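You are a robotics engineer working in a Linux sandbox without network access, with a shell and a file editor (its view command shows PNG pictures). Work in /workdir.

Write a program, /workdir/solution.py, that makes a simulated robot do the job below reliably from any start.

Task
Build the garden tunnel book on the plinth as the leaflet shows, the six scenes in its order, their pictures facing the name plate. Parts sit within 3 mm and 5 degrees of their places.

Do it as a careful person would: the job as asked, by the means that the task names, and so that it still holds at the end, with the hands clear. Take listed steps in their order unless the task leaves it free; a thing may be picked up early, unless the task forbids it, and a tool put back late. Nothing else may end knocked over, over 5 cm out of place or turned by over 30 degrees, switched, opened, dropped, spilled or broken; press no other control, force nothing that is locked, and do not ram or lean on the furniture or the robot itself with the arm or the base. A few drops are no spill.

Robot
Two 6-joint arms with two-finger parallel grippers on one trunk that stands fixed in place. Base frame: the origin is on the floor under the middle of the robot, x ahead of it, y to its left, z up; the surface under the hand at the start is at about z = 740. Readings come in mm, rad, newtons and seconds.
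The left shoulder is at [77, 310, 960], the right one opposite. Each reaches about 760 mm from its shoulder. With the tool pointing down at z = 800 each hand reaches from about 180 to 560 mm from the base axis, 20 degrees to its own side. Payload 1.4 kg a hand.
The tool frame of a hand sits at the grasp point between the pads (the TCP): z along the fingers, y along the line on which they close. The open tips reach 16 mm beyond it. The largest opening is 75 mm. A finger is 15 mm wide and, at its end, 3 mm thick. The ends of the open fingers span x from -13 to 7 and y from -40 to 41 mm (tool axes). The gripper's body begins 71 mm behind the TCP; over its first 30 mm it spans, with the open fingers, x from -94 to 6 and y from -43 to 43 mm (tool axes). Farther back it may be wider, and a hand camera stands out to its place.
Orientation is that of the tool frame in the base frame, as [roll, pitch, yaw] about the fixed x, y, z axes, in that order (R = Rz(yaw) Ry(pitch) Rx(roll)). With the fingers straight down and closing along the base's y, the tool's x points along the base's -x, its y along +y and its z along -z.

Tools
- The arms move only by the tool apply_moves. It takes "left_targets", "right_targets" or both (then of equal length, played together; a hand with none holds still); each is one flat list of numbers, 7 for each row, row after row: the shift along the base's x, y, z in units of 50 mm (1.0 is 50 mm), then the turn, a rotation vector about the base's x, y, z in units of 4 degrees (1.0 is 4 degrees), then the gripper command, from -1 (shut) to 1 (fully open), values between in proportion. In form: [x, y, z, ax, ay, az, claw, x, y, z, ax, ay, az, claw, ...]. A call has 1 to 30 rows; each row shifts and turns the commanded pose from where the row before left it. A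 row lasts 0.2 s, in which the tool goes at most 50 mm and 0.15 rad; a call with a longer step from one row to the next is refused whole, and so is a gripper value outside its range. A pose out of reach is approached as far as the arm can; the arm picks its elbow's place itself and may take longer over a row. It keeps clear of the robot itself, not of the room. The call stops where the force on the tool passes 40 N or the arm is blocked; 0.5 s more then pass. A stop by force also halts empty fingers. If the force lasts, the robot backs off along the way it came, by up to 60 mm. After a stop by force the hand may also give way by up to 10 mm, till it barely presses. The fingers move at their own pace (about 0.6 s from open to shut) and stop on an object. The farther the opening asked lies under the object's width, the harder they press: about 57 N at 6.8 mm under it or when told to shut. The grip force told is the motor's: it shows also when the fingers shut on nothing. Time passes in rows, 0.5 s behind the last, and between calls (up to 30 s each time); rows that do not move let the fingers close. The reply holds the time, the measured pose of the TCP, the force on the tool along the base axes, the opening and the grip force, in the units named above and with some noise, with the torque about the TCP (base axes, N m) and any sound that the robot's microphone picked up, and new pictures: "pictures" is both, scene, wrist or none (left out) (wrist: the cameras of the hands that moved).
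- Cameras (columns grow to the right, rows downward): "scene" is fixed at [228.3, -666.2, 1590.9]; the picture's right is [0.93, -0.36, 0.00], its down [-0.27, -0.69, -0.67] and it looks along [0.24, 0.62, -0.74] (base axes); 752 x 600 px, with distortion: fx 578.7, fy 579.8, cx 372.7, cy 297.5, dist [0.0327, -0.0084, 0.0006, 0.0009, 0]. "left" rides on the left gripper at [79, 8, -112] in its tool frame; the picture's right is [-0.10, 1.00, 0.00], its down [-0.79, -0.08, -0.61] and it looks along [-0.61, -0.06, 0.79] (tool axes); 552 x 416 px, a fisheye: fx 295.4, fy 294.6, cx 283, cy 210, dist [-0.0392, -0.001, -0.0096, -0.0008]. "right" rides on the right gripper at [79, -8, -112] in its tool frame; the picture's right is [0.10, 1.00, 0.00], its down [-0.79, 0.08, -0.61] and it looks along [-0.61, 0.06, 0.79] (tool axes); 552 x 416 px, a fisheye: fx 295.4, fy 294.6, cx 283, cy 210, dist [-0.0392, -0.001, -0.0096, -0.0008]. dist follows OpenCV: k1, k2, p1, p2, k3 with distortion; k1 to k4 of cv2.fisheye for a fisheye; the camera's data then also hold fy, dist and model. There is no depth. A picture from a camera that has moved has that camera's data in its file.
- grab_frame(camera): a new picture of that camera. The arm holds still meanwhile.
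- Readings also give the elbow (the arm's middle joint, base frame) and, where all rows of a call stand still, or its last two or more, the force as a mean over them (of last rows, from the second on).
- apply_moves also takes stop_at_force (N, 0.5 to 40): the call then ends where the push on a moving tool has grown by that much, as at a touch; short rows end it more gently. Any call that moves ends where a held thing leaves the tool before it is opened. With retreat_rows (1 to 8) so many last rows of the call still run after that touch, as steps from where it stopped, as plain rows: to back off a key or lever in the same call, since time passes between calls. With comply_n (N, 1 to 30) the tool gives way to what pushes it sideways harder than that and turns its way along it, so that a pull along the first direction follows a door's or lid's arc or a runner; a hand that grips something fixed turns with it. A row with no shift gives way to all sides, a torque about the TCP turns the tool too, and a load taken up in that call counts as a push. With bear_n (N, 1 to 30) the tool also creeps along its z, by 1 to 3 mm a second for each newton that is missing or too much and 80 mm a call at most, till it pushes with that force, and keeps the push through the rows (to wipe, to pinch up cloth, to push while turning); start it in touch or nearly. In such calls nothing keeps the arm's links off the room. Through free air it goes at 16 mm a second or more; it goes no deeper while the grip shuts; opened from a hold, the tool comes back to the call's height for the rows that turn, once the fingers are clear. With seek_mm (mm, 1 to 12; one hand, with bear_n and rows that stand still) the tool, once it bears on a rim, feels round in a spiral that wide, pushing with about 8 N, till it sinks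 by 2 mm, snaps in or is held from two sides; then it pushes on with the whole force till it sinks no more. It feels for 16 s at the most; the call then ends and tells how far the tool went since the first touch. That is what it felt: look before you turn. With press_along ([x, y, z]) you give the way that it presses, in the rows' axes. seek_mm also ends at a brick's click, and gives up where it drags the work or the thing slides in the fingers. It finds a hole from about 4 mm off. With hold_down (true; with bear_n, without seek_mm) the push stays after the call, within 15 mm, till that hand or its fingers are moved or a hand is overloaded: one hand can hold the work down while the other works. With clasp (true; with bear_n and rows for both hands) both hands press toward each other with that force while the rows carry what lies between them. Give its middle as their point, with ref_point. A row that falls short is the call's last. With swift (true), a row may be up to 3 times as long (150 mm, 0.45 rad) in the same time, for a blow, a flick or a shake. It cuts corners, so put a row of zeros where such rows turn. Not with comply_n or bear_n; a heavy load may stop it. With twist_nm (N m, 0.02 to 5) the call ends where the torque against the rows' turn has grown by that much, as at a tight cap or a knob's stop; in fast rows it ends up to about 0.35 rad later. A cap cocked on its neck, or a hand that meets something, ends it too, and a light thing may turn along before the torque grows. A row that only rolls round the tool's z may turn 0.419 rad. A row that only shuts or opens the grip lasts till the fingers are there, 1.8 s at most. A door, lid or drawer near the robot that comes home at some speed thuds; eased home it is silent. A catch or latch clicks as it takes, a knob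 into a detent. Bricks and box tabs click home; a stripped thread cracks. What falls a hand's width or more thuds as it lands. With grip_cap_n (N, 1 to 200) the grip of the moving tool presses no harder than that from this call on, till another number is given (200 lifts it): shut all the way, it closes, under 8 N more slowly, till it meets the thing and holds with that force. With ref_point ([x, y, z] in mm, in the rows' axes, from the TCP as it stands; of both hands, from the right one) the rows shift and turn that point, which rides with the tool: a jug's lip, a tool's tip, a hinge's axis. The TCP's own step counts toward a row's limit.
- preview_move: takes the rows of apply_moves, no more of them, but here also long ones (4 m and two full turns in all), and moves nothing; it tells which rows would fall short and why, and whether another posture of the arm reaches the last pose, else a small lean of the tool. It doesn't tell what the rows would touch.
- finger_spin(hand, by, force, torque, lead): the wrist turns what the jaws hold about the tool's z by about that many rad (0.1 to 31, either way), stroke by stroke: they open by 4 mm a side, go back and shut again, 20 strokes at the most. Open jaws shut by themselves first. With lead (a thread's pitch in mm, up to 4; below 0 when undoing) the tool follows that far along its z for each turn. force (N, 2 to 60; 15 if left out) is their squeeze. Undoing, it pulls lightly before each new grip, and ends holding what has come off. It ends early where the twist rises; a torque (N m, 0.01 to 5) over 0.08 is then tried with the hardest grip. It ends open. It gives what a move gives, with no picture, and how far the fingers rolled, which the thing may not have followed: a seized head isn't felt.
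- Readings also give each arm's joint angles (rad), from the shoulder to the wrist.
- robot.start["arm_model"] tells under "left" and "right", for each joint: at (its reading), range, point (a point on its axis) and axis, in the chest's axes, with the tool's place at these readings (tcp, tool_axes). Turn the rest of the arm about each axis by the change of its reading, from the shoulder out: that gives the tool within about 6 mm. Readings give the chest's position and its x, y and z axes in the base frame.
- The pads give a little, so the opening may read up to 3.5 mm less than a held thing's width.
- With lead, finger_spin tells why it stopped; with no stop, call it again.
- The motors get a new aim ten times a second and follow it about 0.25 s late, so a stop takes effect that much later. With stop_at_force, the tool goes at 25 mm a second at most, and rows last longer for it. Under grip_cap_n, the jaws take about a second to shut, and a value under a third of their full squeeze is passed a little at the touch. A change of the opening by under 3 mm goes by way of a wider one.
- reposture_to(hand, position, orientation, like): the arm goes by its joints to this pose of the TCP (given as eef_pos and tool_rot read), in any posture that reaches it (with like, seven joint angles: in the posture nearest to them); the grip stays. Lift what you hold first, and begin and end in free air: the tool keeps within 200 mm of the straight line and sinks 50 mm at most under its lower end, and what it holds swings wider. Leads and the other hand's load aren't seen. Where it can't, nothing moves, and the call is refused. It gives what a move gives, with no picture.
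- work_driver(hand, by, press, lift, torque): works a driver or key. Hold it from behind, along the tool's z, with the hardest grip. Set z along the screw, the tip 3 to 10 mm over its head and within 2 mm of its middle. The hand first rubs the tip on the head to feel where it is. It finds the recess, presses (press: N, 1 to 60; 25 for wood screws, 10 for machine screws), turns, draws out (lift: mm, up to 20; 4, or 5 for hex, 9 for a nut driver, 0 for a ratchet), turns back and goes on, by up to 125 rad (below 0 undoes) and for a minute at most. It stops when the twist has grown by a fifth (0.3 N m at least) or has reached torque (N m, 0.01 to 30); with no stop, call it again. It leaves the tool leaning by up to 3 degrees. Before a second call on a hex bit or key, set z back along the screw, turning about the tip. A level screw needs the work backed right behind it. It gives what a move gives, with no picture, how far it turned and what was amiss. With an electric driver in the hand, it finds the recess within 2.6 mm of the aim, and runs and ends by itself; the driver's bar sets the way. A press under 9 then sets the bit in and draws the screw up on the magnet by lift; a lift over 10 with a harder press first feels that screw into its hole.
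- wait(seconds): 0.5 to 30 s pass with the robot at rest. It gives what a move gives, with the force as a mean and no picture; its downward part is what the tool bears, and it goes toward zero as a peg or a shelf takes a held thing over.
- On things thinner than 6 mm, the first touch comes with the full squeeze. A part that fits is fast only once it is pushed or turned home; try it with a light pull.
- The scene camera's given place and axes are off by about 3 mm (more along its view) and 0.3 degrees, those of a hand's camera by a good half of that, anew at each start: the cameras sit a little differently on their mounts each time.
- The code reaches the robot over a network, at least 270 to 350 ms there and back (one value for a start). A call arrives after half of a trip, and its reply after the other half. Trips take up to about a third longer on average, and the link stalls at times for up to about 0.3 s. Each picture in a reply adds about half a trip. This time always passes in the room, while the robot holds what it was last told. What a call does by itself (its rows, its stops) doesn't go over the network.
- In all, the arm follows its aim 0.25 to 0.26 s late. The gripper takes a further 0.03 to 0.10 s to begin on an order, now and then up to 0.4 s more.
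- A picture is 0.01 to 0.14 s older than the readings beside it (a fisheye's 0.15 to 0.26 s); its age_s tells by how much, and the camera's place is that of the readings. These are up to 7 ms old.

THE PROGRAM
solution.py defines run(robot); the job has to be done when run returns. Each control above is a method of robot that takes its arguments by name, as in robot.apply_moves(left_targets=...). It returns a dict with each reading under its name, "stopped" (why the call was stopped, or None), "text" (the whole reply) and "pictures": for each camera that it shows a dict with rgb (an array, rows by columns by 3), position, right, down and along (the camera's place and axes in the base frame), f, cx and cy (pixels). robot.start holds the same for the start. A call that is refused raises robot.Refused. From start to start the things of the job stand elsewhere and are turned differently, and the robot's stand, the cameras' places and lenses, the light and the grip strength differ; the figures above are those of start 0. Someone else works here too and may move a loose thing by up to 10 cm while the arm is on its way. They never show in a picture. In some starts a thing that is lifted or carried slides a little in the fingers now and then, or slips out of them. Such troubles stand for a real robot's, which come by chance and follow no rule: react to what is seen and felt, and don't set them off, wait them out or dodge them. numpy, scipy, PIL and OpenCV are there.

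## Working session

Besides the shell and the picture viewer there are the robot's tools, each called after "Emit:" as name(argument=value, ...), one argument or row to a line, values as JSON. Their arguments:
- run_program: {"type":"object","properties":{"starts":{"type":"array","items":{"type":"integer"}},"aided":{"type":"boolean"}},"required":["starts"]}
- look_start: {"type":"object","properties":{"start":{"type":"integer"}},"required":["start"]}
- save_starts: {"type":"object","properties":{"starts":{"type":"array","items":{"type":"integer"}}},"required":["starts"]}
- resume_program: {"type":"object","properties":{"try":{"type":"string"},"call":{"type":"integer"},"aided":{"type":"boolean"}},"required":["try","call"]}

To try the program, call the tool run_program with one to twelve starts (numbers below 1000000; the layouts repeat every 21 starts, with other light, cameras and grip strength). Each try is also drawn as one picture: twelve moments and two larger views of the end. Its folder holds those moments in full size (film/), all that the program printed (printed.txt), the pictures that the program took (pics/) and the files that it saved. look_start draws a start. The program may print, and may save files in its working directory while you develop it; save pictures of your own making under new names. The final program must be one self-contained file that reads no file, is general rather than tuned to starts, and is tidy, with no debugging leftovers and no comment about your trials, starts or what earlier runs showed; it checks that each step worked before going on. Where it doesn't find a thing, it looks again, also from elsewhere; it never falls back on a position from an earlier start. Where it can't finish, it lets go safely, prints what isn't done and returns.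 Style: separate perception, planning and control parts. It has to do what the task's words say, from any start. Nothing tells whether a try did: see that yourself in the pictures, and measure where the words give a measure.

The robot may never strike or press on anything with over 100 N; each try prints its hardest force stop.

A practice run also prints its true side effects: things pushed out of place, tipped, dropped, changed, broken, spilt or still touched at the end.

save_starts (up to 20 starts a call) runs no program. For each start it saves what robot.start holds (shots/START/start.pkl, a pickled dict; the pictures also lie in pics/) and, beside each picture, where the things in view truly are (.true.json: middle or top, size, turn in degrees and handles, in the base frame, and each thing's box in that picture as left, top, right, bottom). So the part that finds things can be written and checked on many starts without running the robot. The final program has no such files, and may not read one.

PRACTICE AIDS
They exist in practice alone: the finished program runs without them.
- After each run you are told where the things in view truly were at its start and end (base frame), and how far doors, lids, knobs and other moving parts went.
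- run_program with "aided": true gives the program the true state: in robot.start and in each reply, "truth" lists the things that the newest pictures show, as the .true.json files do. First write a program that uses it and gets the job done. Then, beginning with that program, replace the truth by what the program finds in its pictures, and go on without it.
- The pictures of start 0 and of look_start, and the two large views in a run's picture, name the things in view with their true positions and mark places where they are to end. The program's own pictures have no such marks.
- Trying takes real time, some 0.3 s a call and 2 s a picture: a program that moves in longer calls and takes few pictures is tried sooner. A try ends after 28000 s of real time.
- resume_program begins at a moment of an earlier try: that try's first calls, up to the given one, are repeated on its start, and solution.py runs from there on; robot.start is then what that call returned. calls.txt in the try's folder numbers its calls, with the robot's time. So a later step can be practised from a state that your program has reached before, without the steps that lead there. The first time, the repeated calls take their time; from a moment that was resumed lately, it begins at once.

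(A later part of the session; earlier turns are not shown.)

```bash
cd /workdir; cat src/c_perception.py
```

```text
# ---------------------------------------------------------------- perception: pictures and edges

def tone(rgb):
    """Brightness and two hues as logarithms: their steps do not depend on the light."""
    log = np.log(np.asarray(rgb, np.float32) + 12)
    red, green, blue = log[..., 0], log[..., 1], log[..., 2]
    return np.stack([(red + green + blue) / 3, 2 * (red - green), 1.5 * ((red + green) / 2 - blue)], -1)


class Picture:
    """A picture of a hand's fisheye camera."""
    RADIUS = 283

    def __init__(self, data):
        self.rgb = data["rgb"].astype(np.float32)
        self.focal = np.array([data["f"], data["fy"]])
        self.centre = np.array([data["cx"], data["cy"]])
        self.dist = np.array(data["dist"], float)
        axes = np.transpose([data["right"], data["down"], data["along"]])
        self.pose = frame(Rotation.from_matrix(axes).as_matrix(), data["position"])

    def stretch(self, angle):
        square, k = np.minimum(angle, 1.3) ** 2, self.dist
        return 1 + square * (k[0] + square * (k[1] + square * (k[2] + square * k[3])))

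    def project(self, points):
        off = np.hypot(points[..., 0], points[..., 1]) + 1e-9
        angle = np.arctan2(off, points[..., 2])
        return points[..., :2] * (angle * self.stretch(angle) / off)[..., None] * self.focal + self.centre

    def rays(self, pixels):
        flat = (pixels - self.centre) / self.focal
        off = angle = np.linalg.norm(flat, axis=-1, keepdims=True) + 1e-9
        for _ in range(6):
            angle = off / self.stretch(angle)
        return np.concatenate([flat * np.sin(angle) / off, np.cos(angle)], -1)

    def shows(self, pixels):
        size = self.rgb.shape[1::-1]
        inside = ((pixels > 3) & (pixels < np.subtract(size, 4))).all(-1)
        return inside & (np.linalg.norm(pixels - self.centre, axis=-1) < self.RADIUS)

    def sample(self, pixels):
        pixels = pixels.astype(np.float32)
        return cv2.remap(self.rgb, pixels[..., 0], pixels[..., 1], cv2.INTER_LINEAR,
                         borderMode=cv2.BORDER_REPLICATE)

    def edges(self, pixels, normals, steps, reach):
        """Along each normal: where edges lie, and how well each matches the expected step of tone."""
        offsets = np.arange(-reach - 2, reach + 2.01, 0.5)
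        lines = pixels[:, None] + offsets[:, None] * normals[:, None]
        aside = (normals[:, ::-1] * (1, -1))[:, None]
        profile = sum(self.sample(lines + k * aside) for k in (-1, 0, 1)) / 3
        tones = tone(profile)
        change = tones[:, 4:] - tones[:, :-4]
        size = np.linalg.norm(steps, axis=1, keepdims=True)
        match = np.einsum("nsc,nc->ns", change, steps / size)
        likeness = match / (np.linalg.norm(change, axis=2) + 0.02)
        slope = np.linalg.norm(profile[:, 4:] - profile[:, :-4], axis=2) * (match > 0)
        before, here, after = slope[:, :-2], slope[:, 1:-1], slope[:, 2:]
        fine = np.clip(0.25 * (after - before) / np.maximum(2 * here - after - before, 1e-6), -0.5, 0.5)
        quality = np.clip((match - 0.04) / (0.35 * size), 0, 1) * np.clip((likeness - 0.3) / 0.4, 0, 1)
        return offsets[3:-3] + fine, quality[:, 1:-1] * ((here > before) & (here >= after))


class Shape:
    """A solid made of convex pieces, with points along its edges."""
    SPACING = 2.5

    def __init__(self, pieces, back=None):
        self.hulls = [np.array(vertices, float) for _, vertices in pieces]
        every = np.concatenate(self.hulls)
        self.low, self.high = every.min(0) - 0.1, every.max(0) + 0.1
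        self.middle = (self.low + self.high) / 2
        planes, points, tangents = [], [], []
        self.tags = []  # DEV
        for vertices in self.hulls:
            hull = ConvexHull(vertices)
            planes.append(np.unique(hull.equations.round(6) + 0.0, axis=0))
            for (face, corner), other in np.ndenumerate(hull.neighbors):
                if other > face and hull.equations[face, :3] @ hull.equations[other, :3] < 0.9999:
                    a, b = vertices[np.delete(hull.simplices[face], corner)]
                    length = np.linalg.norm(b - a)
                    count = round(length / self.SPACING)
                    points += [a + (b - a) * (k + 0.5) / count for k in range(count)]
                    tangents += [(b - a) / length] * count
                    self.tags += [(len(planes) - 1, *np.delete(hull.simplices[face], corner), (k + .5) / count) for k in range(count)]  # DEV
        most = max(map(len, planes))
        self.planes = np.array([np.resize(p, (most, 4)) for p in planes], np.float32)
        self.points, self.tangents = np.array(points), np.array(tangents)
        self.vertices = every[ConvexHull(every).vertices]
        self.colours = np.array([[COLOURS[colour]] * most for colour, _ in pieces], np.float32)
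        if back:
            self.colours[self.planes[..., 1] > 0.9] = COLOURS[back]

    def cast(self, origin, rays):
        """The rays that hit, with depth, colour and normal of each hit."""
        with np.errstate(divide="ignore", invalid="ignore"):
            a, b = (self.low - origin) / rays, (self.high - origin) / rays
            near = np.flatnonzero(np.maximum(np.minimum(a, b).max(1), 0) < np.maximum(a, b).min(1))
            normals = self.planes[..., :3]
            slope = normals.transpose(1, 0, 2) @ rays[near].T.astype(np.float32)
            depth = -(normals @ origin.astype(np.float32) + self.planes[..., 3]).T[..., None] / slope
        entries = np.where(slope < 0, depth, -np.inf)
        entry, leave = entries.max(0), np.where(slope >= 0, depth, np.inf).min(0)
        entry = np.where((entry < leave) & (entry > 0), entry, np.inf)
        hit = np.flatnonzero(np.isfinite(entry.min(0)))
        piece = entry[:, hit].argmin(0)
        face = entries[:, piece, hit].argmax(0)
        return near[hit], entry[piece, hit], self.colours[piece, face], normals[piece, face]

    def clearance(self, points):
        """About how far each point lies outside the solid."""
        return (self.planes[..., :3] @ points.T + self.planes[..., 3:]).max(1).min(0)


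def cast(solids, camera, rays):
    """Depth and expected colour along a camera's rays; solids are pairs of shape and pose."""
    depth = (TABLE - 5 - camera[2, 3]) / np.minimum(rays @ camera[2, :3], -1e-6)
    colour = np.tile(np.float32(COLOURS["table"]), (len(rays), 1))
    for shape, pose in solids:
        local = inv(pose) @ camera
        index, far, paint, normal = shape.cast(local[:3, 3], rays @ local[:3, :3].T)
        front = far < depth[index]
        shade = 0.5 + 0.5 * np.clip(normal[front] @ pose[2, :3], -0.3, 1)
        depth[index[front]], colour[index[front]] = far[front], paint[front] * shade[:, None]
    return depth, colour


def visible_edges(picture, camera, solids, shape, pose):
    """Indices of a shape's edge points that should show, and the step of tone across each."""
    local = inv(camera) @ pose
    points = apply(local, shape.points)
    pixels = picture.project(points)
    index = np.flatnonzero(picture.shows(pixels))
    far = np.linalg.norm(points[index], axis=1)
    index = index[cast(solids, camera, points[index] / far[:, None])[0] > far - 0.4]
    along = picture.project(points[index] + shape.tangents[index] @ local[:3, :3].T) - pixels[index]
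    normals = along[:, ::-1] * (-1, 1) / (np.linalg.norm(along, axis=1, keepdims=True) + 1e-9)
    beside = np.concatenate([pixels[index] + k * normals for k in (-1.6, -0.4, 0.4, 1.6)])
    tones = tone(cast(solids, camera, picture.rays(beside))[1]).reshape(4, -1, 3)
    steps = tones[2] - tones[1]
    size = np.linalg.norm(steps, axis=1)
    clean = (size > 0.2) & (np.linalg.norm(tones[3] - tones[0] - steps, axis=1) < 0.5 * size)
    return index[clean], steps[clean]


class Outline:
    """One body's visible edge points in one picture, and the edges found near them."""

    def __init__(self, body, picture, camera, solids, mask):
        self.body, self.picture = body, picture
        pose = body.pose()
        index, steps = visible_edges(picture, camera, solids, body.shape, pose)
        pixels = picture.project(apply(inv(camera) @ pose, body.shape.points[index]))
        free = ~mask[pixels[:, 1].astype(int), pixels[:, 0].astype(int)] | isinstance(body, Finger)
        self.index, self.steps = index[free], steps[free]

    def search(self, camera, spread, limit):
        """Looks for edges as far as the uncertainty of the body's pose, or the limit in pixels, allows."""
        shape, picture = self.body.shape, self.picture
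        local = inv(camera) @ self.body.pose()
        own = shape.points[self.index]
        points = apply(local, own)
        self.pixels = picture.project(points)
        moves = np.stack([picture.project(points + 0.01 * axis) - self.pixels for axis in local[:3, :3].T], 1) / 0.01
        along = np.einsum("nc,ncp->np", shape.tangents[self.index], moves)
        length = np.linalg.norm(along, axis=1) + 1e-9
        self.normals = along[:, ::-1] * (-1, 1) / length[:, None]
        across = np.einsum("ncp,np->nc", moves, self.normals)
        self.slopes = np.c_[across, np.radians(np.cross(own - shape.middle, across))]
        self.share = np.minimum(length, 1)
        self.width = np.clip(np.sqrt(((self.slopes @ spread) * self.slopes).sum(1)), 0.6, limit)
        self.places, self.quality = picture.edges(self.pixels, self.normals, self.steps,
                                                  int(2.5 * self.width.max() + 2))

    def match(self, motion):
        """Information on the body's pose from the edges nearest to where a small motion puts it."""
        expected = self.slopes @ motion
        nearness = np.exp(-0.5 * ((self.places - expected[:, None]) / (1.5 * self.width[:, None])) ** 2)
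        best = np.arange(len(expected)), (self.quality * nearness).argmax(1)
        found, quality = self.places[best], self.quality[best]
        miss = found - expected
        self.hits = (np.abs(miss) < 1) & (quality > 0.3)
        self.score = self.share @ self.hits / self.share.sum()
        self.found, self.expected, self.good = found, expected, quality  # DEV
        weight = quality * self.share / (1 + (miss / self.width) ** 2) ** 2 / (2 * self.width) ** 2
        return (self.slopes.T * weight) @ self.slopes, (self.slopes.T * weight) @ found


class Scan:
    """A picture laid flat on the table. Slides a thing's expected colours over it to find the thing."""
    CELL, LEVEL = 4.0, TABLE + 12
    LOW, HIGH = np.array([130, -680]), np.array([780, 680])

    def __init__(self, picture, camera, solids, mask):
        self.camera = camera
        self.cells, rays = self.grid(self.LOW, self.HIGH)
        pixels = picture.project(rays)
        self.valid = picture.shows(pixels) & (rays @ camera[2, :3] < -0.35)
        columns, rows = pixels[self.valid].astype(int).T
        depth, colours = cast(solids, camera, rays[self.valid])
        known = np.zeros_like(self.cells)
        known[self.valid] = colours
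        self.valid[self.valid] = ~mask[rows, columns] & (
            camera[2, 3] + depth * (rays[self.valid] @ camera[2, :3]) < TABLE + 35)
        seen = cv2.blur(picture.sample(pixels), (2, 2)) / 2 + picture.sample(pixels) / 2
        bare = self.valid & (known == COLOURS["table"]).all(-1) & (np.abs(self.cells[..., 0] - 430) < 230)
        self.tones = tone(seen * COLOURS["table"] / (np.median(seen[bare], axis=0) if bare.any() else 128))
        self.explained = self.likeness(known)
        self.gains = {}

    def grid(self, low, high):
        xs, ys = (np.arange(a, b + 0.1, self.CELL) for a, b in zip(low, high))
        cells = np.stack(np.broadcast_arrays(xs[:, None], ys, self.LEVEL), -1)
        rays = apply(inv(self.camera), cells)
        return cells, rays / np.linalg.norm(rays, axis=-1, keepdims=True)

    def likeness(self, colour):
        expected = tone(colour)
        spread = np.float32([0.45, 0.11, 0.13]) + 0.2 * np.abs(expected - tone(COLOURS["table"]))
        return np.exp(-0.5 * (((self.tones - expected) / spread) ** 2).sum(-1)) * self.valid

    def merits(self, group, pose):
        """For the group moved to each cell: the share of its area that explains the picture better."""
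        points = np.concatenate([apply(pose @ local, shape.vertices) for shape, local in group])
        eye = self.camera[:3, 3]
        flat = eye + (points - eye) * (eye[2] - self.LEVEL) / np.maximum(eye[2] - points[:, 2:], 60)
        half = (np.abs(flat - pose[:3, 3]).max(0)[:2] // self.CELL + 4) * self.CELL
        cells, rays = self.grid(pose[:2, 3] - half, pose[:2, 3] + half)
        colours = cast([(shape, pose @ local) for shape, local in group], self.camera, rays.reshape(-1, 3))[1]
        hit = (colours != COLOURS["table"]).any(1).reshape(cells.shape[:2])
        ring = cv2.dilate(hit.astype(np.uint8), np.ones((5, 5), np.uint8)) > hit
        layers = [(self.explained - 0.7 * self.valid, ring)]
        palette, index = np.unique((colours // 12 + 0.5) * 12, axis=0, return_inverse=True)
        for k, colour in enumerate(map(tuple, palette)):
            area = hit & (index.reshape(hit.shape) == k)
            if area.sum() > 0.015 * hit.sum():
                if colour not in self.gains:
                    self.gains[colour] = self.likeness(colour) - self.explained
                layers.append((self.gains[colour], area))
        return sum(cv2.filter2D(gain.astype(np.float32), -1, area.astype(np.float32), borderType=cv2.BORDER_CONSTANT)
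                   for gain, area in layers) / max(hit.sum(), 1)

    def best(self, group, pose, yaws, radius):
        """Merit and pose of the best match, with the pose turned by each yaw and shifted by up to a radius."""
        near = np.linalg.norm(self.cells[..., :2] - pose[:2, 3], axis=-1) < radius
        found = []
        for yaw in yaws:
            turned = frame(turn(z=yaw)[:3, :3] @ pose[:3, :3], pose[:3, 3])
            merits = np.where(near, self.merits(group, turned), -1)
            cell = np.unravel_index(merits.argmax(), merits.shape)
            found.append((merits[cell], shift(*self.cells[cell][:2] - pose[:2, 3]) @ turned))
        return max(found, key=lambda match: match[0])

    def nearby(self, group, pose):
        """Merit and pose of a group that may have been pushed away from a pose."""
        _, pose = self.best(group, pose, range(-40, 41, 10), 140)
        return self.best(group, pose, range(-9, 10, 3), 50)

    def anywhere(self, group, rest):
        """Merit and pose of a group, whose first shape is about alike when turned round, anywhere in view."""
        spots = self.cells[self.valid][:, :2]
        middle = np.average(spots, 0, np.linalg.norm(spots - self.camera[:2, 3], axis=1) ** -2)
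        _, pose = self.best(group[:1], shift(*middle, TABLE) @ rest, range(0, 180, 9), np.inf)
        _, pose = self.best(group, pose, range(0, 360, 90), 100)
        return self.best(group, pose, range(-12, 13, 3), 50)
```

```bash
cd /workdir; cat src/d_world.py
```

```text
# ---------------------------------------------------------------- perception: the estimate

class Body:
    """A rigid thing whose pose is estimated relative to what carries it."""

    def __init__(self, world, name, shape=None):
        self.world, self.name, self.shape = world, name, shape
        self.rows = world.add_rows(np.zeros(6))
        self.parent = self.anchor = self.pivot = None

    def put(self, parent, local, doubt, pivot=np.eye(4)):
        """Starts the body's estimate anew; the doubt is about the axes of its pivot."""
        self.parent, self.anchor, self.pivot = parent, local @ pivot, inv(pivot)
        self.world.reset(self.rows, doubt)

    def local(self):
        return self.anchor @ step(self.world.state[self.rows]) @ self.pivot

    def pose(self):
        return self.parent.pose() @ self.local() if self.parent else self.local()

    def root(self):
        """The thing that carries this one and stands on the table or is held."""
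        return self.parent.root() if isinstance(self.parent, Body) else self

    def found(self):
        return self.root().anchor is not None

    def outer(self):
        return apply(self.pose(), self.shape.vertices)

    def motions(self):
        """How each number of the estimate moves the body."""
        if not self.parent:
            motions, carrier = np.zeros((6, len(self.world.state))), np.eye(4)
        else:
            motions, carrier = self.parent.motions(), self.parent.pose()
        motions[:, self.rows] += adjoint(carrier @ self.anchor @ shift(*self.world.state[self.rows][:3]))
        return motions


class Finger(Body):
    pass


class Hand:
    """A tool's true pose: its reading, corrected for the errors of the arm's foot, joints and links."""
    OFFSET, SAG, STRETCH = [2.5] * 6, [0.7] * 3, [1.0] * 3
    PLAY = np.array([0.08, 0.08, 0.08, 0.12, 0.12, 0.15])

    def __init__(self, world, side, start):
        self.world, self.side = world, side
        self.arm = Arm(start["arm_model"][side], np.array(start["chest position"]))
        self.foot = Body(world, side + " foot")
        self.foot.put(None, shift(*self.arm.base), (4, 4, 4, 1, 1, 1))
        self.rows = world.add_rows(np.r_[self.OFFSET, self.PLAY, self.SAG, self.STRETCH])
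        self.shape = Shape(palm_pieces())
        self.fingers = [Finger(world, side + " finger", Shape(finger_pieces(sign))) for sign in (-1, 1)]
        self.reading = self.joints = self.opening = self.known = None
        self.read(start)
        self.camera = Body(world, side + " camera")
        self.camera.put(self, inv(self.reading) @ Picture(start["pictures"][side]).pose, (1.5, 1.5, 1.5, 0.2, 0.2, 0.2))

    def read(self, reply):
        joints = np.array(reply[self.side + "_joint angles"])[Arm.MOVING]
        if self.joints is not None:
            self.world.fade(self.rows[6:12], np.exp(-np.sqrt(np.abs(joints - self.joints).max() / 0.5)), self.PLAY)
        rot = Rotation.from_euler("xyz", reply[self.side + "_tool_rot"]).as_matrix()
        self.joints, self.reading, self.known = joints, frame(rot, reply[self.side + "_eef_pos"]), None
        self.opening = reply[self.side + "_opening"]
        for finger, sign in zip(self.fingers, (-1, 1)):
            finger.put(self, shift(y=sign * self.opening / 2), (0.2, 0.4, 0.2, 0.1, 0.1, 0.1))

    def correct(self, reading, joints):
        """The true pose for a reading, and how the arm's errors move it."""
        errors = self.world.state[self.rows]
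        plain, points, axes = self.arm.chain(joints)
        levers = np.cross(axes[1:4], apply(plain, (-45, 0, -110)) - points[1:4])[:, 2] / (-400, -250, -100)
        angles = errors[:6] + errors[6:12] + np.r_[0, levers * errors[12:15], 0, 0]
        bent, points, axes = self.arm.chain(joints + np.radians(angles))
        links = np.diff(points[1:5], axis=0)
        links /= np.linalg.norm(links, axis=1, keepdims=True)
        foot = self.foot.pose() @ inv(self.foot.anchor)
        turns = np.r_[np.radians(np.cross(points, axes)).T, axes.T]
        motions = np.c_[turns, turns, turns[:, 1:4] * levers, np.r_[links.T, np.zeros((3, 3))]]
        return foot @ shift(*errors[15:] @ links) @ bent @ inv(plain) @ reading, adjoint(foot) @ motions

    def current(self):
        if self.known is None or self.known[0] is not self.world.state:
            self.known = self.world.state, self.correct(self.reading, self.joints)
        return self.known[1]

    def pose(self):
        return self.current()[0]

    def motions(self):
        motions = self.foot.motions()
        motions[:, self.rows] = self.current()[1]
        return motions

    def true_pose(self, reading):
        return self.correct(reading, self.arm.solve(reading)[0])[0]

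    def reading_for(self, pose):
        """The reading at which the tool truly has this pose."""
        reading = pose
        for _ in range(3):
            reading = reading @ inv(self.true_pose(reading)) @ pose
        return reading


class World:
    """A Kalman filter over the arms' errors and all things' poses."""
    MISFIT = np.array([0.15, 0.15, 0.15, 0.15, 0.15, 0.15])
    LIMITS = (14, 10, 7, 5, 3.3, 2.2, 1.4, 0.9, 0.6)

    def __init__(self, start):
        self.state, self.spread = np.zeros(0), np.zeros((0, 0))
        self.hands = {side: Hand(self, side, start) for side in SIDES}
        self.things = {name: Body(self, name, shape) for name, shape in kit().items()}
        for board, holders in BOARDS.items():
            for name, place in holders.items():
                doubt = (1.5, 1, 0.4, 0.3, 1, 0.5) if name in WALLS else (1, 0.5, 0.4, 3.5, 0.3, 0.6)
                self.things[name].put(self.things[board], shift(*place, HOLDER_FLOOR), doubt)

    def other(self, hand):
        return self.hands[SIDES[hand.side == "left"]]

    def add_rows(self, doubt):
        rows = len(self.state) + np.arange(len(doubt))
        self.state, self.spread = np.pad(self.state, (0, len(rows))), np.pad(self.spread, (0, len(rows)))
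        self.reset(rows, doubt)
        return rows

    def fade(self, rows, kept, doubt):
        """Keeps only a share of what is known about these rows."""
        self.state = self.state.copy()
        self.state[rows] *= kept
        self.spread[rows] *= kept
        self.spread[:, rows] *= kept
        self.spread[rows, rows] += (1 - kept ** 2) * np.square(doubt)

    def reset(self, rows, doubt):
        self.fade(rows, 0, doubt)

    def loosen(self, body, doubt):
        self.spread[body.rows, body.rows] += np.square(doubt)

    def placed(self):
        return [body for body in self.things.values() if body.found()]

    def missing(self):
        return [body for body in self.things.values() if not body.parent and not body.found()]

    def held(self, hand):
        return next((body for body in self.things.values() if body.parent is hand), None)

    def riders(self, body):
        return [rider for thing in self.things.values() if thing.parent is body
                for rider in [thing] + self.riders(thing)]

    def solids(self, spared=()):
        hands = list(self.hands.values())
        bodies = self.placed() + hands + hands[0].fingers + hands[1].fingers
        return [(body.shape, body.pose()) for body in bodies if body not in spared]

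    def save(self):
        places = {body: (body.parent, body.anchor, body.pivot) for body in self.things.values()}
        return self.state.copy(), self.spread.copy(), places

    def restore(self, saved):
        self.state, self.spread = saved[0].copy(), saved[1].copy()
        for body, place in saved[2].items():
            body.parent, body.anchor, body.pivot = place

    def mask(self, hand, picture):
        """The pixels that the camera's own gripper may cover."""
        mask = np.zeros(picture.rgb.shape[:2], np.uint8)
        view = inv(hand.camera.pose())
        for body in hand.fingers + [hand]:
            pixels = picture.project(apply(view @ body.pose(), body.shape.points))
            cv2.fillConvexPoly(mask, cv2.convexHull(pixels.round().astype(np.int32)), 1)
        return cv2.dilate(mask, np.ones((5, 5), np.uint8)) > 0

    def relative(self, bodies, viewer):
        """How the estimate moves each body, about its own middle, relative to the viewer."""
        own = viewer.motions()
        return np.concatenate([adjoint(inv(body.pose() @ shift(*body.shape.middle))) @ (body.motions() - own)
                               for body in bodies])

    def outlines(self, hand, picture, bodies):
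        camera, solids, mask = hand.camera.pose(), self.solids(), self.mask(hand, picture)
        found = [Outline(body, picture, camera, solids, mask) for body in bodies]
        return [outline for outline in found if len(outline.index) > 8]

    def observe(self, hand, picture, bodies):
        """Fits the bodies' edges to a picture, coarse to fine. Returns the outline of each body in view."""
        prior, outlines, moved, widest = self.state, [], np.inf, np.inf
        for limit in self.LIMITS:
            if limit > 1.5 * widest:
                continue
            if moved > 0.7:
                outlines, moved = self.outlines(hand, picture, bodies), 0
            if not outlines:
                self.state = prior
                return {}
            links = self.relative([outline.body for outline in outlines], hand.camera)
            spread = links @ self.spread @ links.T + np.diag(np.tile(self.MISFIT ** 2, len(outlines)))
            blocks = [slice(6 * k, 6 * k + 6) for k in range(len(outlines))]
            for outline, block in zip(outlines, blocks):
                outline.search(hand.camera.pose(), spread[block, block], limit)
            widest = max(outline.width.max() for outline in outlines)
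            before, motion = links @ (self.state - prior), np.zeros(len(spread))
            info, pull = np.zeros_like(spread), np.zeros(len(spread))
            for _ in range(5):
                for outline, block in zip(outlines, blocks):
                    info[block, block], pull[block] = outline.match(motion[block])
                    if limit < 1 and outline.score < 0.3:
                        info[block, block], pull[block] = 0, 0
                gain = np.linalg.inv(np.eye(len(spread)) + info @ spread)
                change = gain @ (pull + info @ before)
                motion = spread @ change - before
            self.state = prior + self.spread @ links.T @ change
            moved += max(np.abs(outline.slopes @ motion[block]).max() for outline, block in zip(outlines, blocks))
        shared = links @ self.spread
        self.spread = self.spread - shared.T @ gain @ info @ shared
        self.spread = (self.spread + self.spread.T) / 2
        return {outline.body: outline for outline in outlines}

    def survey(self, hand, picture):
        """Fits all that should be in view. Returns the outline of each body."""
        return self.observe(hand, picture, self.placed() + ([] if self.held(hand) else hand.fingers))

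    def group(self, body):
        """The shapes of a thing and of all that it carries, with their poses relative to it."""
        def local(thing):
            return np.eye(4) if thing is body else local(thing.parent) @ thing.local()
        return [(thing.shape, local(thing)) for thing in [body] + self.riders(body)]

    def scan(self, hand, picture, spared=()):
        return Scan(picture, hand.camera.pose(), self.solids(spared), self.mask(hand, picture))

    def set_down(self, body, pose, doubt=100):
        """Starts anew on a thing that stands on the table. Only the roof can lie askew, on a board's edge."""
        high, askew = (4, 4) if body.name == "roof" else (0.1, 0.05)
        height = BOARD_TOP / 2 if body.name == "roof" else 0
        body.put(None, shift(z=height) @ level(pose), (doubt, doubt, high, askew, askew, min(doubt, 20)))

    def discover(self, hand, picture):
        """Searches a picture for the things that are not found yet, the clearest first."""
        missing = self.missing()
        while missing:
            scan = self.scan(hand, picture)
            merit, pose, body = max(((*scan.anywhere(self.group(body), np.eye(4)), body) for body in missing),
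                                    key=lambda match: match[0])
            note("discover", body.name, merit, unstep(pose))  # DEV
            if merit < 0.2:
                return
            missing.remove(body)
            saved = self.save()
            self.set_down(body, pose)
            outlines = self.observe(hand, picture, [body] + self.riders(body))
            note("  fit", scores(outlines), unstep(body.pose()))  # DEV
            if support(outlines, [body])[1] < 0.6:
                self.restore(saved)

    def track(self, hand, picture, body):
        """Fits a picture. Where the body fits badly, tries whether it has been pushed away or has slipped.
        Returns the share of its visible edges, and of its riders', that the picture bears out."""
        before, bodies = self.save(), [body] + self.riders(body)
        outlines = self.survey(hand, picture)
        hits, share = support(outlines, bodies)
        if share < 0.5:
            after = self.save()
            self.restore(before)
            if body.parent:
                self.loosen(body, (8, 0.5, 8, 2, 12, 1))
            else:
                self.set_down(body, self.scan(hand, picture, bodies).nearby(self.group(body), body.pose())[1])
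            others = self.survey(hand, picture)
            more, better = support(others, bodies)
            note("   second guess", body.name, hits, share, more, better)  # DEV
            if more > 1.3 * hits + 10 and better > 0.5:
                note("   look", hand.side[0], body.name, scores(others))  # DEV
                return better
            self.restore(after)
        note("   look", hand.side[0], body.name, scores(outlines))  # DEV
        return share

    def plate_side(self, hand, picture):
        """The sign of y at the plinth's end that bears the name plate; 0 if no end is in plain view."""
        camera, pose = hand.camera.pose(), self.things["plinth"].pose()
        eye = apply(inv(pose), camera[:3, 3])
        side = np.sign(eye[1])
        spots = np.array(corners(range(-66, 67, 4), (side * 60.5,), (18, 21)))
        points = apply(inv(camera) @ pose, spots)
        far, pixels = np.linalg.norm(points, axis=1), picture.project(points)
        slant = (abs(eye[1]) - 60) / far.mean()
        if slant < 0.3 or not picture.shows(pixels).all():
            return 0
        columns, rows = pixels.astype(int).T
        free = ~self.mask(hand, picture)[rows, columns] & (cast(self.solids(), camera, points / far[:, None])[0] > far - 3)
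        if free.mean() < 0.8:
            return 0
        tones, off = tone(picture.sample(pixels[None])[0]), np.abs(spots[:, 0])
        contrast = np.median(tones[free & (off < 27)], 0) - np.median(tones[free & (off > 33)], 0)
        note("plate", side, slant, contrast)  # DEV
        self.contrast = side, slant, contrast  # DEV
        brassy = contrast @ (1, -0.5, 1)
        return side if brassy > 0.45 else -side if brassy < 0.2 else 0


def support(outlines, bodies):
    """How much of the bodies' visible edges a picture bears out: in all, and as a share."""
    seen = [(outlines[body].share.sum(), outlines[body].score) for body in bodies if body in outlines]
    hits = sum(length * score for length, score in seen)
    return hits, hits / max(sum(length for length, _ in seen), 1)
```

```bash
cd /workdir; cat src/f_planning.py
```

```text
# ---------------------------------------------------------------- planning: grips and seats

TIP = 15.0     # from the tool's grasp point to the fingertips
ROOM = 0.04    # the least distance of a joint from its limit


class Handle:
    """Where fingertips take a thing: x lies along the pads, y across them and z points up."""

    def __init__(self, pose, width, below, play):
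        self.pose, self.width, self.below, self.play = pose, width, below, play
        self.opening = width + 2 * play

    def tool(self, flip=0, tilt=0, lean=0):
        return self.pose @ turn(z=flip) @ turn(x=lean) @ turn(y=-tilt) @ DOWN @ shift(z=-TIP)

    def fits(self, opening):
        return max(0.4, self.width - 3.5) < opening < self.width + 2.5


RIMS = [Handle(shift(x, 0, 17) @ turn(z=90), 17, 9, 2.8) for x in both(65.5)]


def handle_of(name):
    if name in SCENES:
        return Handle(shift(z=61), 2.2, 13, 9)
    if name == "crest":
        return Handle(shift(z=31), 4, 16, 10)
    if name == "roof":
        return Handle(shift(z=9), 24, 13, 12)
    return Handle(shift(3.5, 0, 72) @ turn(z=90), 15, 28, 8)


class Seat:
    """Where a part belongs. Its mouth is the pose at which the part begins to enter, between its guides."""

    def __init__(self, carrier, local, depth, guides=(), slack=1.3):
        self.carrier, self.local, self.depth, self.guides, self.slack = carrier, local, depth, guides, slack

    def mouth(self):
        pose = (self.carrier.pose() if self.carrier else np.eye(4)) @ self.local @ shift(z=self.depth)
        if self.guides:
            a, b = (apply(inv(pose) @ body.pose(), point) for body, point in self.guides)
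            pose = pose @ shift(*(a + b)[:2] / 2) @ turn(z=np.degrees(np.arctan((a - b)[1] / (a - b)[0])))
        return pose

    def pose(self):
        return self.mouth() @ shift(z=-self.depth)

    def offset(self, part):
        """How far the part's foot is off sideways, and how high it is above the mouth."""
        foot = part.shape.vertices[part.shape.vertices[:, 2] < 0.1]
        offsets = apply(inv(self.mouth()) @ part.pose(), foot) - foot
        return float(np.abs(offsets[:, :2]).max()), float(offsets[:, 2].mean())


def seats_of(world, name):
    things = world.things
    plinth = things["plinth"]
    walls = [things[wall] for wall in WALLS if things[wall].parent is plinth and wall != name]
    if name in SCENES:
        y = 40 - 16 * SCENES.index(name)
        guides = [(wall, (4, y * np.sign(wall.local()[1, 1]), 88)) for wall in walls]
        return [Seat(plinth, shift(0, y, 26), 76, guides)]
    if name == "roof":
        guides = [(wall, (0, 0, 98)) for wall in walls]
        return [Seat(plinth, shift(z=102) @ turn(z=yaw), 10, guides) for yaw in (0, 180)]
    if name == "crest":
        roof = things["roof"]
        return [Seat(roof, turn(z=0 if roof.local()[0, 0] > 0 else 180) @ shift(z=6), 16, slack=0.8)]
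    slots = [turn(z=yaw) @ shift(-53, 0, 12) for yaw in (0, 180)]
    return [Seat(plinth, slot, 14) for slot in slots if all(gap(slot, wall.local())[0] > 50 for wall in walls)]


class Grip:
    """A hand's way to take a handle. A thing taken with a lean rights itself between the pads."""

    def __init__(self, hand, handle, flip, tilt, lean=0, seat=None):
        self.hand, self.handle, self.seat, self.lean = hand, handle, seat, lean
        self.taken, self.held = handle.tool(flip, tilt, lean), handle.tool(flip, tilt)
        self.name = "%s flip %d tilt %d lean %d" % (hand.side, flip, tilt, lean)  # DEV

    def settled(self, part):
        """The part's pose in the hand, once the pads have shut on it where it stands."""
        handle = self.handle.pose
        off = unstep(inv(handle) @ self.taken @ inv(self.hand.pose()) @ part.pose() @ handle)
        return inv(self.held) @ handle @ step(off * (1, 0, 1, 0, 1, 0)) @ inv(handle)


def room_at(hand, pose):
    return hand.arm.solve(hand.reading_for(pose))[1]


def hand_points(hand, opening):
    """Points on the gripper and its camera, in the tool's frame."""
    fingers = [finger.shape.points[::3] + (0, sign * opening / 2, 0) for finger, sign in zip(hand.fingers, (-1, 1))]
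    lens = hand.camera.anchor[:3, 3] + corners((-10, 22), both(15), (-25, 6))
    return np.concatenate(fingers + [hand.shape.points[::3], lens])


def distance_to(bodies, points):
    """About how far points stay from the bodies, up to 40 mm."""
    least = 40
    for body in bodies:
        local = apply(inv(body.pose()), points)
        local = local[((local > body.shape.low - 40) & (local < body.shape.high + 40)).all(1)]
        if len(local):
            least = min(least, body.shape.clearance(local).min())
    return least


def clearance(world, points, spared=()):
    """How far points stay from the table and from all things but the spared ones."""
    return min(points[:, 2].min() - TABLE, distance_to([body for body in world.placed() if body not in spared], points))


def plan_grip(world, part, seats):
    """The easiest way to take a part and bring it to one of its seats."""
    handle, pose, options = handle_of(part.name), part.pose(), []
    for hand, flip, tilt in itertools.product(world.hands.values(), (0, 180), range(-15, 36, 5)):
        way = max((-1, 1), key=lambda sign: hand.arm.solve(pose @ handle.tool(flip, tilt, 5 * sign))[1])
        for lean in range(0, 21 * way, way):
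            tool = pose @ handle.tool(flip, tilt, lean)
            room = min(room_at(hand, tool), room_at(hand, shift(z=10) @ tool))
            if room > ROOM or room < -1.2:
                break
        if room < ROOM or clearance(world, apply(tool, hand_points(hand, handle.opening)), [part]) < 2:
            continue
        for seat in seats:
            low, high = (shift(z=z) @ seat.pose() @ handle.tool(flip, tilt) for z in (0, seat.depth + 12))
            far = min(room_at(hand, low), room_at(hand, high))
            if far > ROOM and clearance(world, apply(low, hand_points(hand, handle.width + 7)), [part]) > 1.5:
                cost = abs(tilt - 8) / 10 + abs(lean) / 2 + 10 * max(0, 0.15 - room) + 10 * max(0, 0.25 - far)
                options.append((cost, Grip(hand, handle, flip, tilt, lean, seat)))
    return cheapest(options)


def cheapest(options):
    return min(options, key=lambda option: option[0], default=(0, None))[1]


# ---------------------------------------------------------------- planning: the plinth's place

REACH = 400.0   # from an arm's foot: here its wrist can turn the two walls to face each other


def askew(world, pose):
    """By how much a pose of the plinth is turned from the line on which the walls are brought."""
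    board = world.things["wall board"].pose()[:3, 3]
    base = min((hand.arm.base for hand in world.hands.values()), key=lambda base: np.linalg.norm(board - base))
    return (heading(pose) - np.degrees(np.arctan2(pose[1, 3] - base[1], pose[0, 3] - base[0])) + 90) % 180 - 90


def within_reach(world):
    pose = world.things["plinth"].pose()
    return abs(askew(world, pose)) < 9 and all(
        abs(np.linalg.norm(pose[:2, 3] - hand.arm.base[:2]) - REACH) < 30 for hand in world.hands.values())


def swept(body, poses):
    """Points round the body's foot at each of these poses."""
    foot = body.shape.points[body.shape.points[:, 2] < 2][::2] * (1, 1, 0) + (0, 0, BOARD_TOP / 2)
    return np.concatenate([apply(pose, foot) for pose in poses])


def plan_slide(world):
    """Poses through which the plinth slides to where both arms reach it, clear of the boards."""
    plinth, options = world.things["plinth"], []
    start, base = plinth.pose(), world.hands["left"].arm.base
    ideal = base[0] + np.sqrt(REACH ** 2 - base[1] ** 2)
    for x, y, late in itertools.product((0, -12, 12), (0, -12, 12, -24, 24), (1, 2, 3)):
        way = (ideal + x, y) - start[:2, 3]
        yaw = -askew(world, shift(*way) @ start)
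        path = [shift(share * way[0], share ** late * way[1]) @ start @ turn(z=share ** late * yaw)
                for share in np.linspace(0, 1, 13)[1:]]
        board, roof = (distance_to([world.things[name] for name in names], swept(plinth, path[2:]))
                       for names in (BOARDS, ["roof"]))
        options.append((np.hypot(x, y) + late + 4 * max(0, 25 - board) + 2 * max(0, 25 - max(roof, 0)), path))
    return cheapest(options)


def plan_drag(world, path):
    """The grip on the plinth's rim that gets farthest along a path, and the poses that it gets to."""
    plinth, options = world.things["plinth"], []
    for hand, rim, flip, tilt in itertools.product(world.hands.values(), RIMS, (0, 180), range(-10, 31, 5)):
        tool, points = rim.tool(flip, tilt), hand_points(hand, rim.opening)
        room, count = room_at(hand, shift(z=12) @ plinth.pose() @ tool), -1
        for pose in [plinth.pose()] + path:
            here = room_at(hand, pose @ tool)
            if min(here, room) < ROOM or clearance(world, apply(pose @ tool, points), [plinth]) < 5:
                break
            room, count = min(room, here), count + 1
        if count > 1:
            cost = abs(tilt) / 10 + 10 * max(0, 0.3 - room) - 10 * count
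            options.append((cost, (Grip(hand, rim, flip, tilt), path[:count])))
    return cheapest(options) or (None, [])


def free_seats(world, part, path):
    """Places on the table, near a part, at which it is out of the way of the plinth's path and of all else."""
    others = [body for body in world.placed() if body is not part]
    lane = swept(world.things["plinth"], path)
    poses = [shift(x, y, TABLE) @ turn(z=heading(part.pose()) + yaw)
             for x, y, yaw in itertools.product((320, 360), range(-320, 321, 40), (0, 90))]
    poses = [pose for pose in poses if distance_to(others, swept(part, [pose])) > 15
             and np.linalg.norm(lane - pose[:3, 3], axis=1).min() > 130]
    return [Seat(None, pose, 0, slack=8) for pose in sorted(poses, key=lambda pose: gap(pose, part.pose())[0])[:8]]


# ---------------------------------------------------------------- planning: paths and views

RUNG = 12.0    # the step in which hands rise and sink
APART = 12.0   # the least distance between the arms on their ways
TIPS = np.array([[0, 0, TIP]])


def rise(hand, pose, load, height):
    """Readings that lift the tool until its load is above a height, leaning the hand as its reach demands."""
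    start = hand.reading_for(pose)
    middle = apply(start, (load.min(0) + load.max(0)) / 2)
    out = apply(start, Arm.WRIST)[:2] - hand.arm.base[:2]
    axis = np.array([out[1], -out[0], 0]) / np.linalg.norm(out)
    error = pose @ inv(start)
    path, lean = [start], 0
    while apply(error @ path[-1], load)[:, 2].min() < height:
        while True:
            reading = shift(*middle) @ step(np.r_[0, 0, RUNG * len(path), lean * axis]) @ shift(*-middle) @ start
            if hand.arm.solve(reading)[1] > ROOM or lean >= 50:
                break
            lean += 1
        path.append(reading)
    return path


def ladder(hand, pose, far):
    """Readings from a pose upward, until the fingertips have risen that far."""
    return rise(hand, pose, TIPS, apply(pose, TIPS)[0, 2] + far - 0.5)


def bridge(hand, start, goal, load):
    """Readings between two others, by way of the joints, on which the load keeps its height."""
    a, b = hand.arm.solve(start)[0], hand.arm.solve(goal)[0]
    count = int(np.abs(b - a).max() / 0.05) + 1
    floor = min(apply(reading, load)[:, 2].min() for reading in (start, goal))
    path = [hand.arm.chain(a + (b - a) * k / count)[0] for k in range(1, count)]
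    return [shift(z=max(0, floor - apply(reading, load)[:, 2].min())) @ reading for reading in path]


def route(world, hand, goal):
    """Three legs of readings that take the tool up, over all things and down to a pose."""
    part = world.held(hand)
    load = np.array(corners(both(7), both(hand.opening / 2 + 3), (TIP,)))
    if part:
        load = apply(part.local(), part.shape.vertices)
    tops = [body.outer()[:, 2].max() for body in world.placed() if not isinstance(body.parent, Hand)]
    height = 20 + (max(tops) if not world.missing() else TABLE + 150)
    up, down = rise(hand, hand.pose(), load, height), rise(hand, goal, load, height)
    return up[1:], bridge(hand, up[-1], down[-1], load) + down[-1:], down[-2::-1]


def rest_pose(hand):
    return shift(280, 1.2 * hand.arm.base[1], 950) @ DOWN


def arm_balls(hand, pose):
    """Centres and radii of balls that cover a hand and its forearm."""
    joints = hand.arm.chain(hand.arm.solve(pose)[0])[1]
    own = apply(pose, [(-10, 0, -15), (-45, 0, -85), (-45, 0, -150), (25, 0, -135), (85, 0, -122)])
    return np.r_[own, np.linspace(joints[2], joints[3], 5), joints[4:5]], np.r_[40, 65, 45, 25, 25, [50] * 6]


def arms_apart(hand, pose, other, other_pose):
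    (a, a_radii), (b, b_radii) = arm_balls(hand, pose), arm_balls(other, other_pose)
    return (np.linalg.norm(a[:, None] - b, axis=2) - a_radii[:, None] - b_radii).min()


def leeway(world, hand, goal):
    """How far a hand's route to a pose stays from the other arm."""
    other = world.other(hand)
    return min(arms_apart(hand, reading, other, other.reading) for leg in route(world, hand, goal) for reading in leg)


def view_pose(target, yaw, pitch, distance, aim):
    """A tool pose whose camera sees the target by an angle off the fingers' direction."""
    pose = turn(z=yaw) @ turn(y=-pitch) @ DOWN
    ray = np.array([-np.sin(np.radians(aim)), 0, np.cos(np.radians(aim))])
    return shift(*target) @ pose @ shift(*-(distance * ray + (79, 0, -112)))


def plan_overview(hand, spot, yaw):
    """Where a hand looks down on a spot of the table as steeply as it can; the yaw counts toward the other hand."""
    for pitch, distance in itertools.product(range(0, 41, 5), (350, 320)):
        pose = view_pose((*spot, TABLE), -yaw * np.sign(hand.arm.base[1]), pitch, distance, 17)
        if room_at(hand, pose) > 0.1:
            return pose
    return None


def plan_watch(world, hand, target, facing, tools):
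    """Where a hand has a good view of a face while the other hand takes these poses."""
    options = []
    for yaw, pitch, distance in itertools.product(range(10, 131, 15), (45, 35, 25), (280, 310, 340, 380)):
        pose = view_pose(target, -yaw * np.sign(hand.arm.base[1]), pitch, distance, 22)
        ray = (target - apply(pose, (79, 0, -112))) / distance
        options.append((min(abs(ray @ facing), 0.7) - distance / 500, len(options), pose))
    for _, _, pose in sorted(options, reverse=True):
        if (room_at(hand, pose) > 0.1 and min(arms_apart(hand, pose, world.other(hand), tool) for tool in tools) > 25
                and clearance(world, apply(pose, hand_points(hand, 75))) > 30 and leeway(world, hand, pose) > APART):
            return pose
    return None
```

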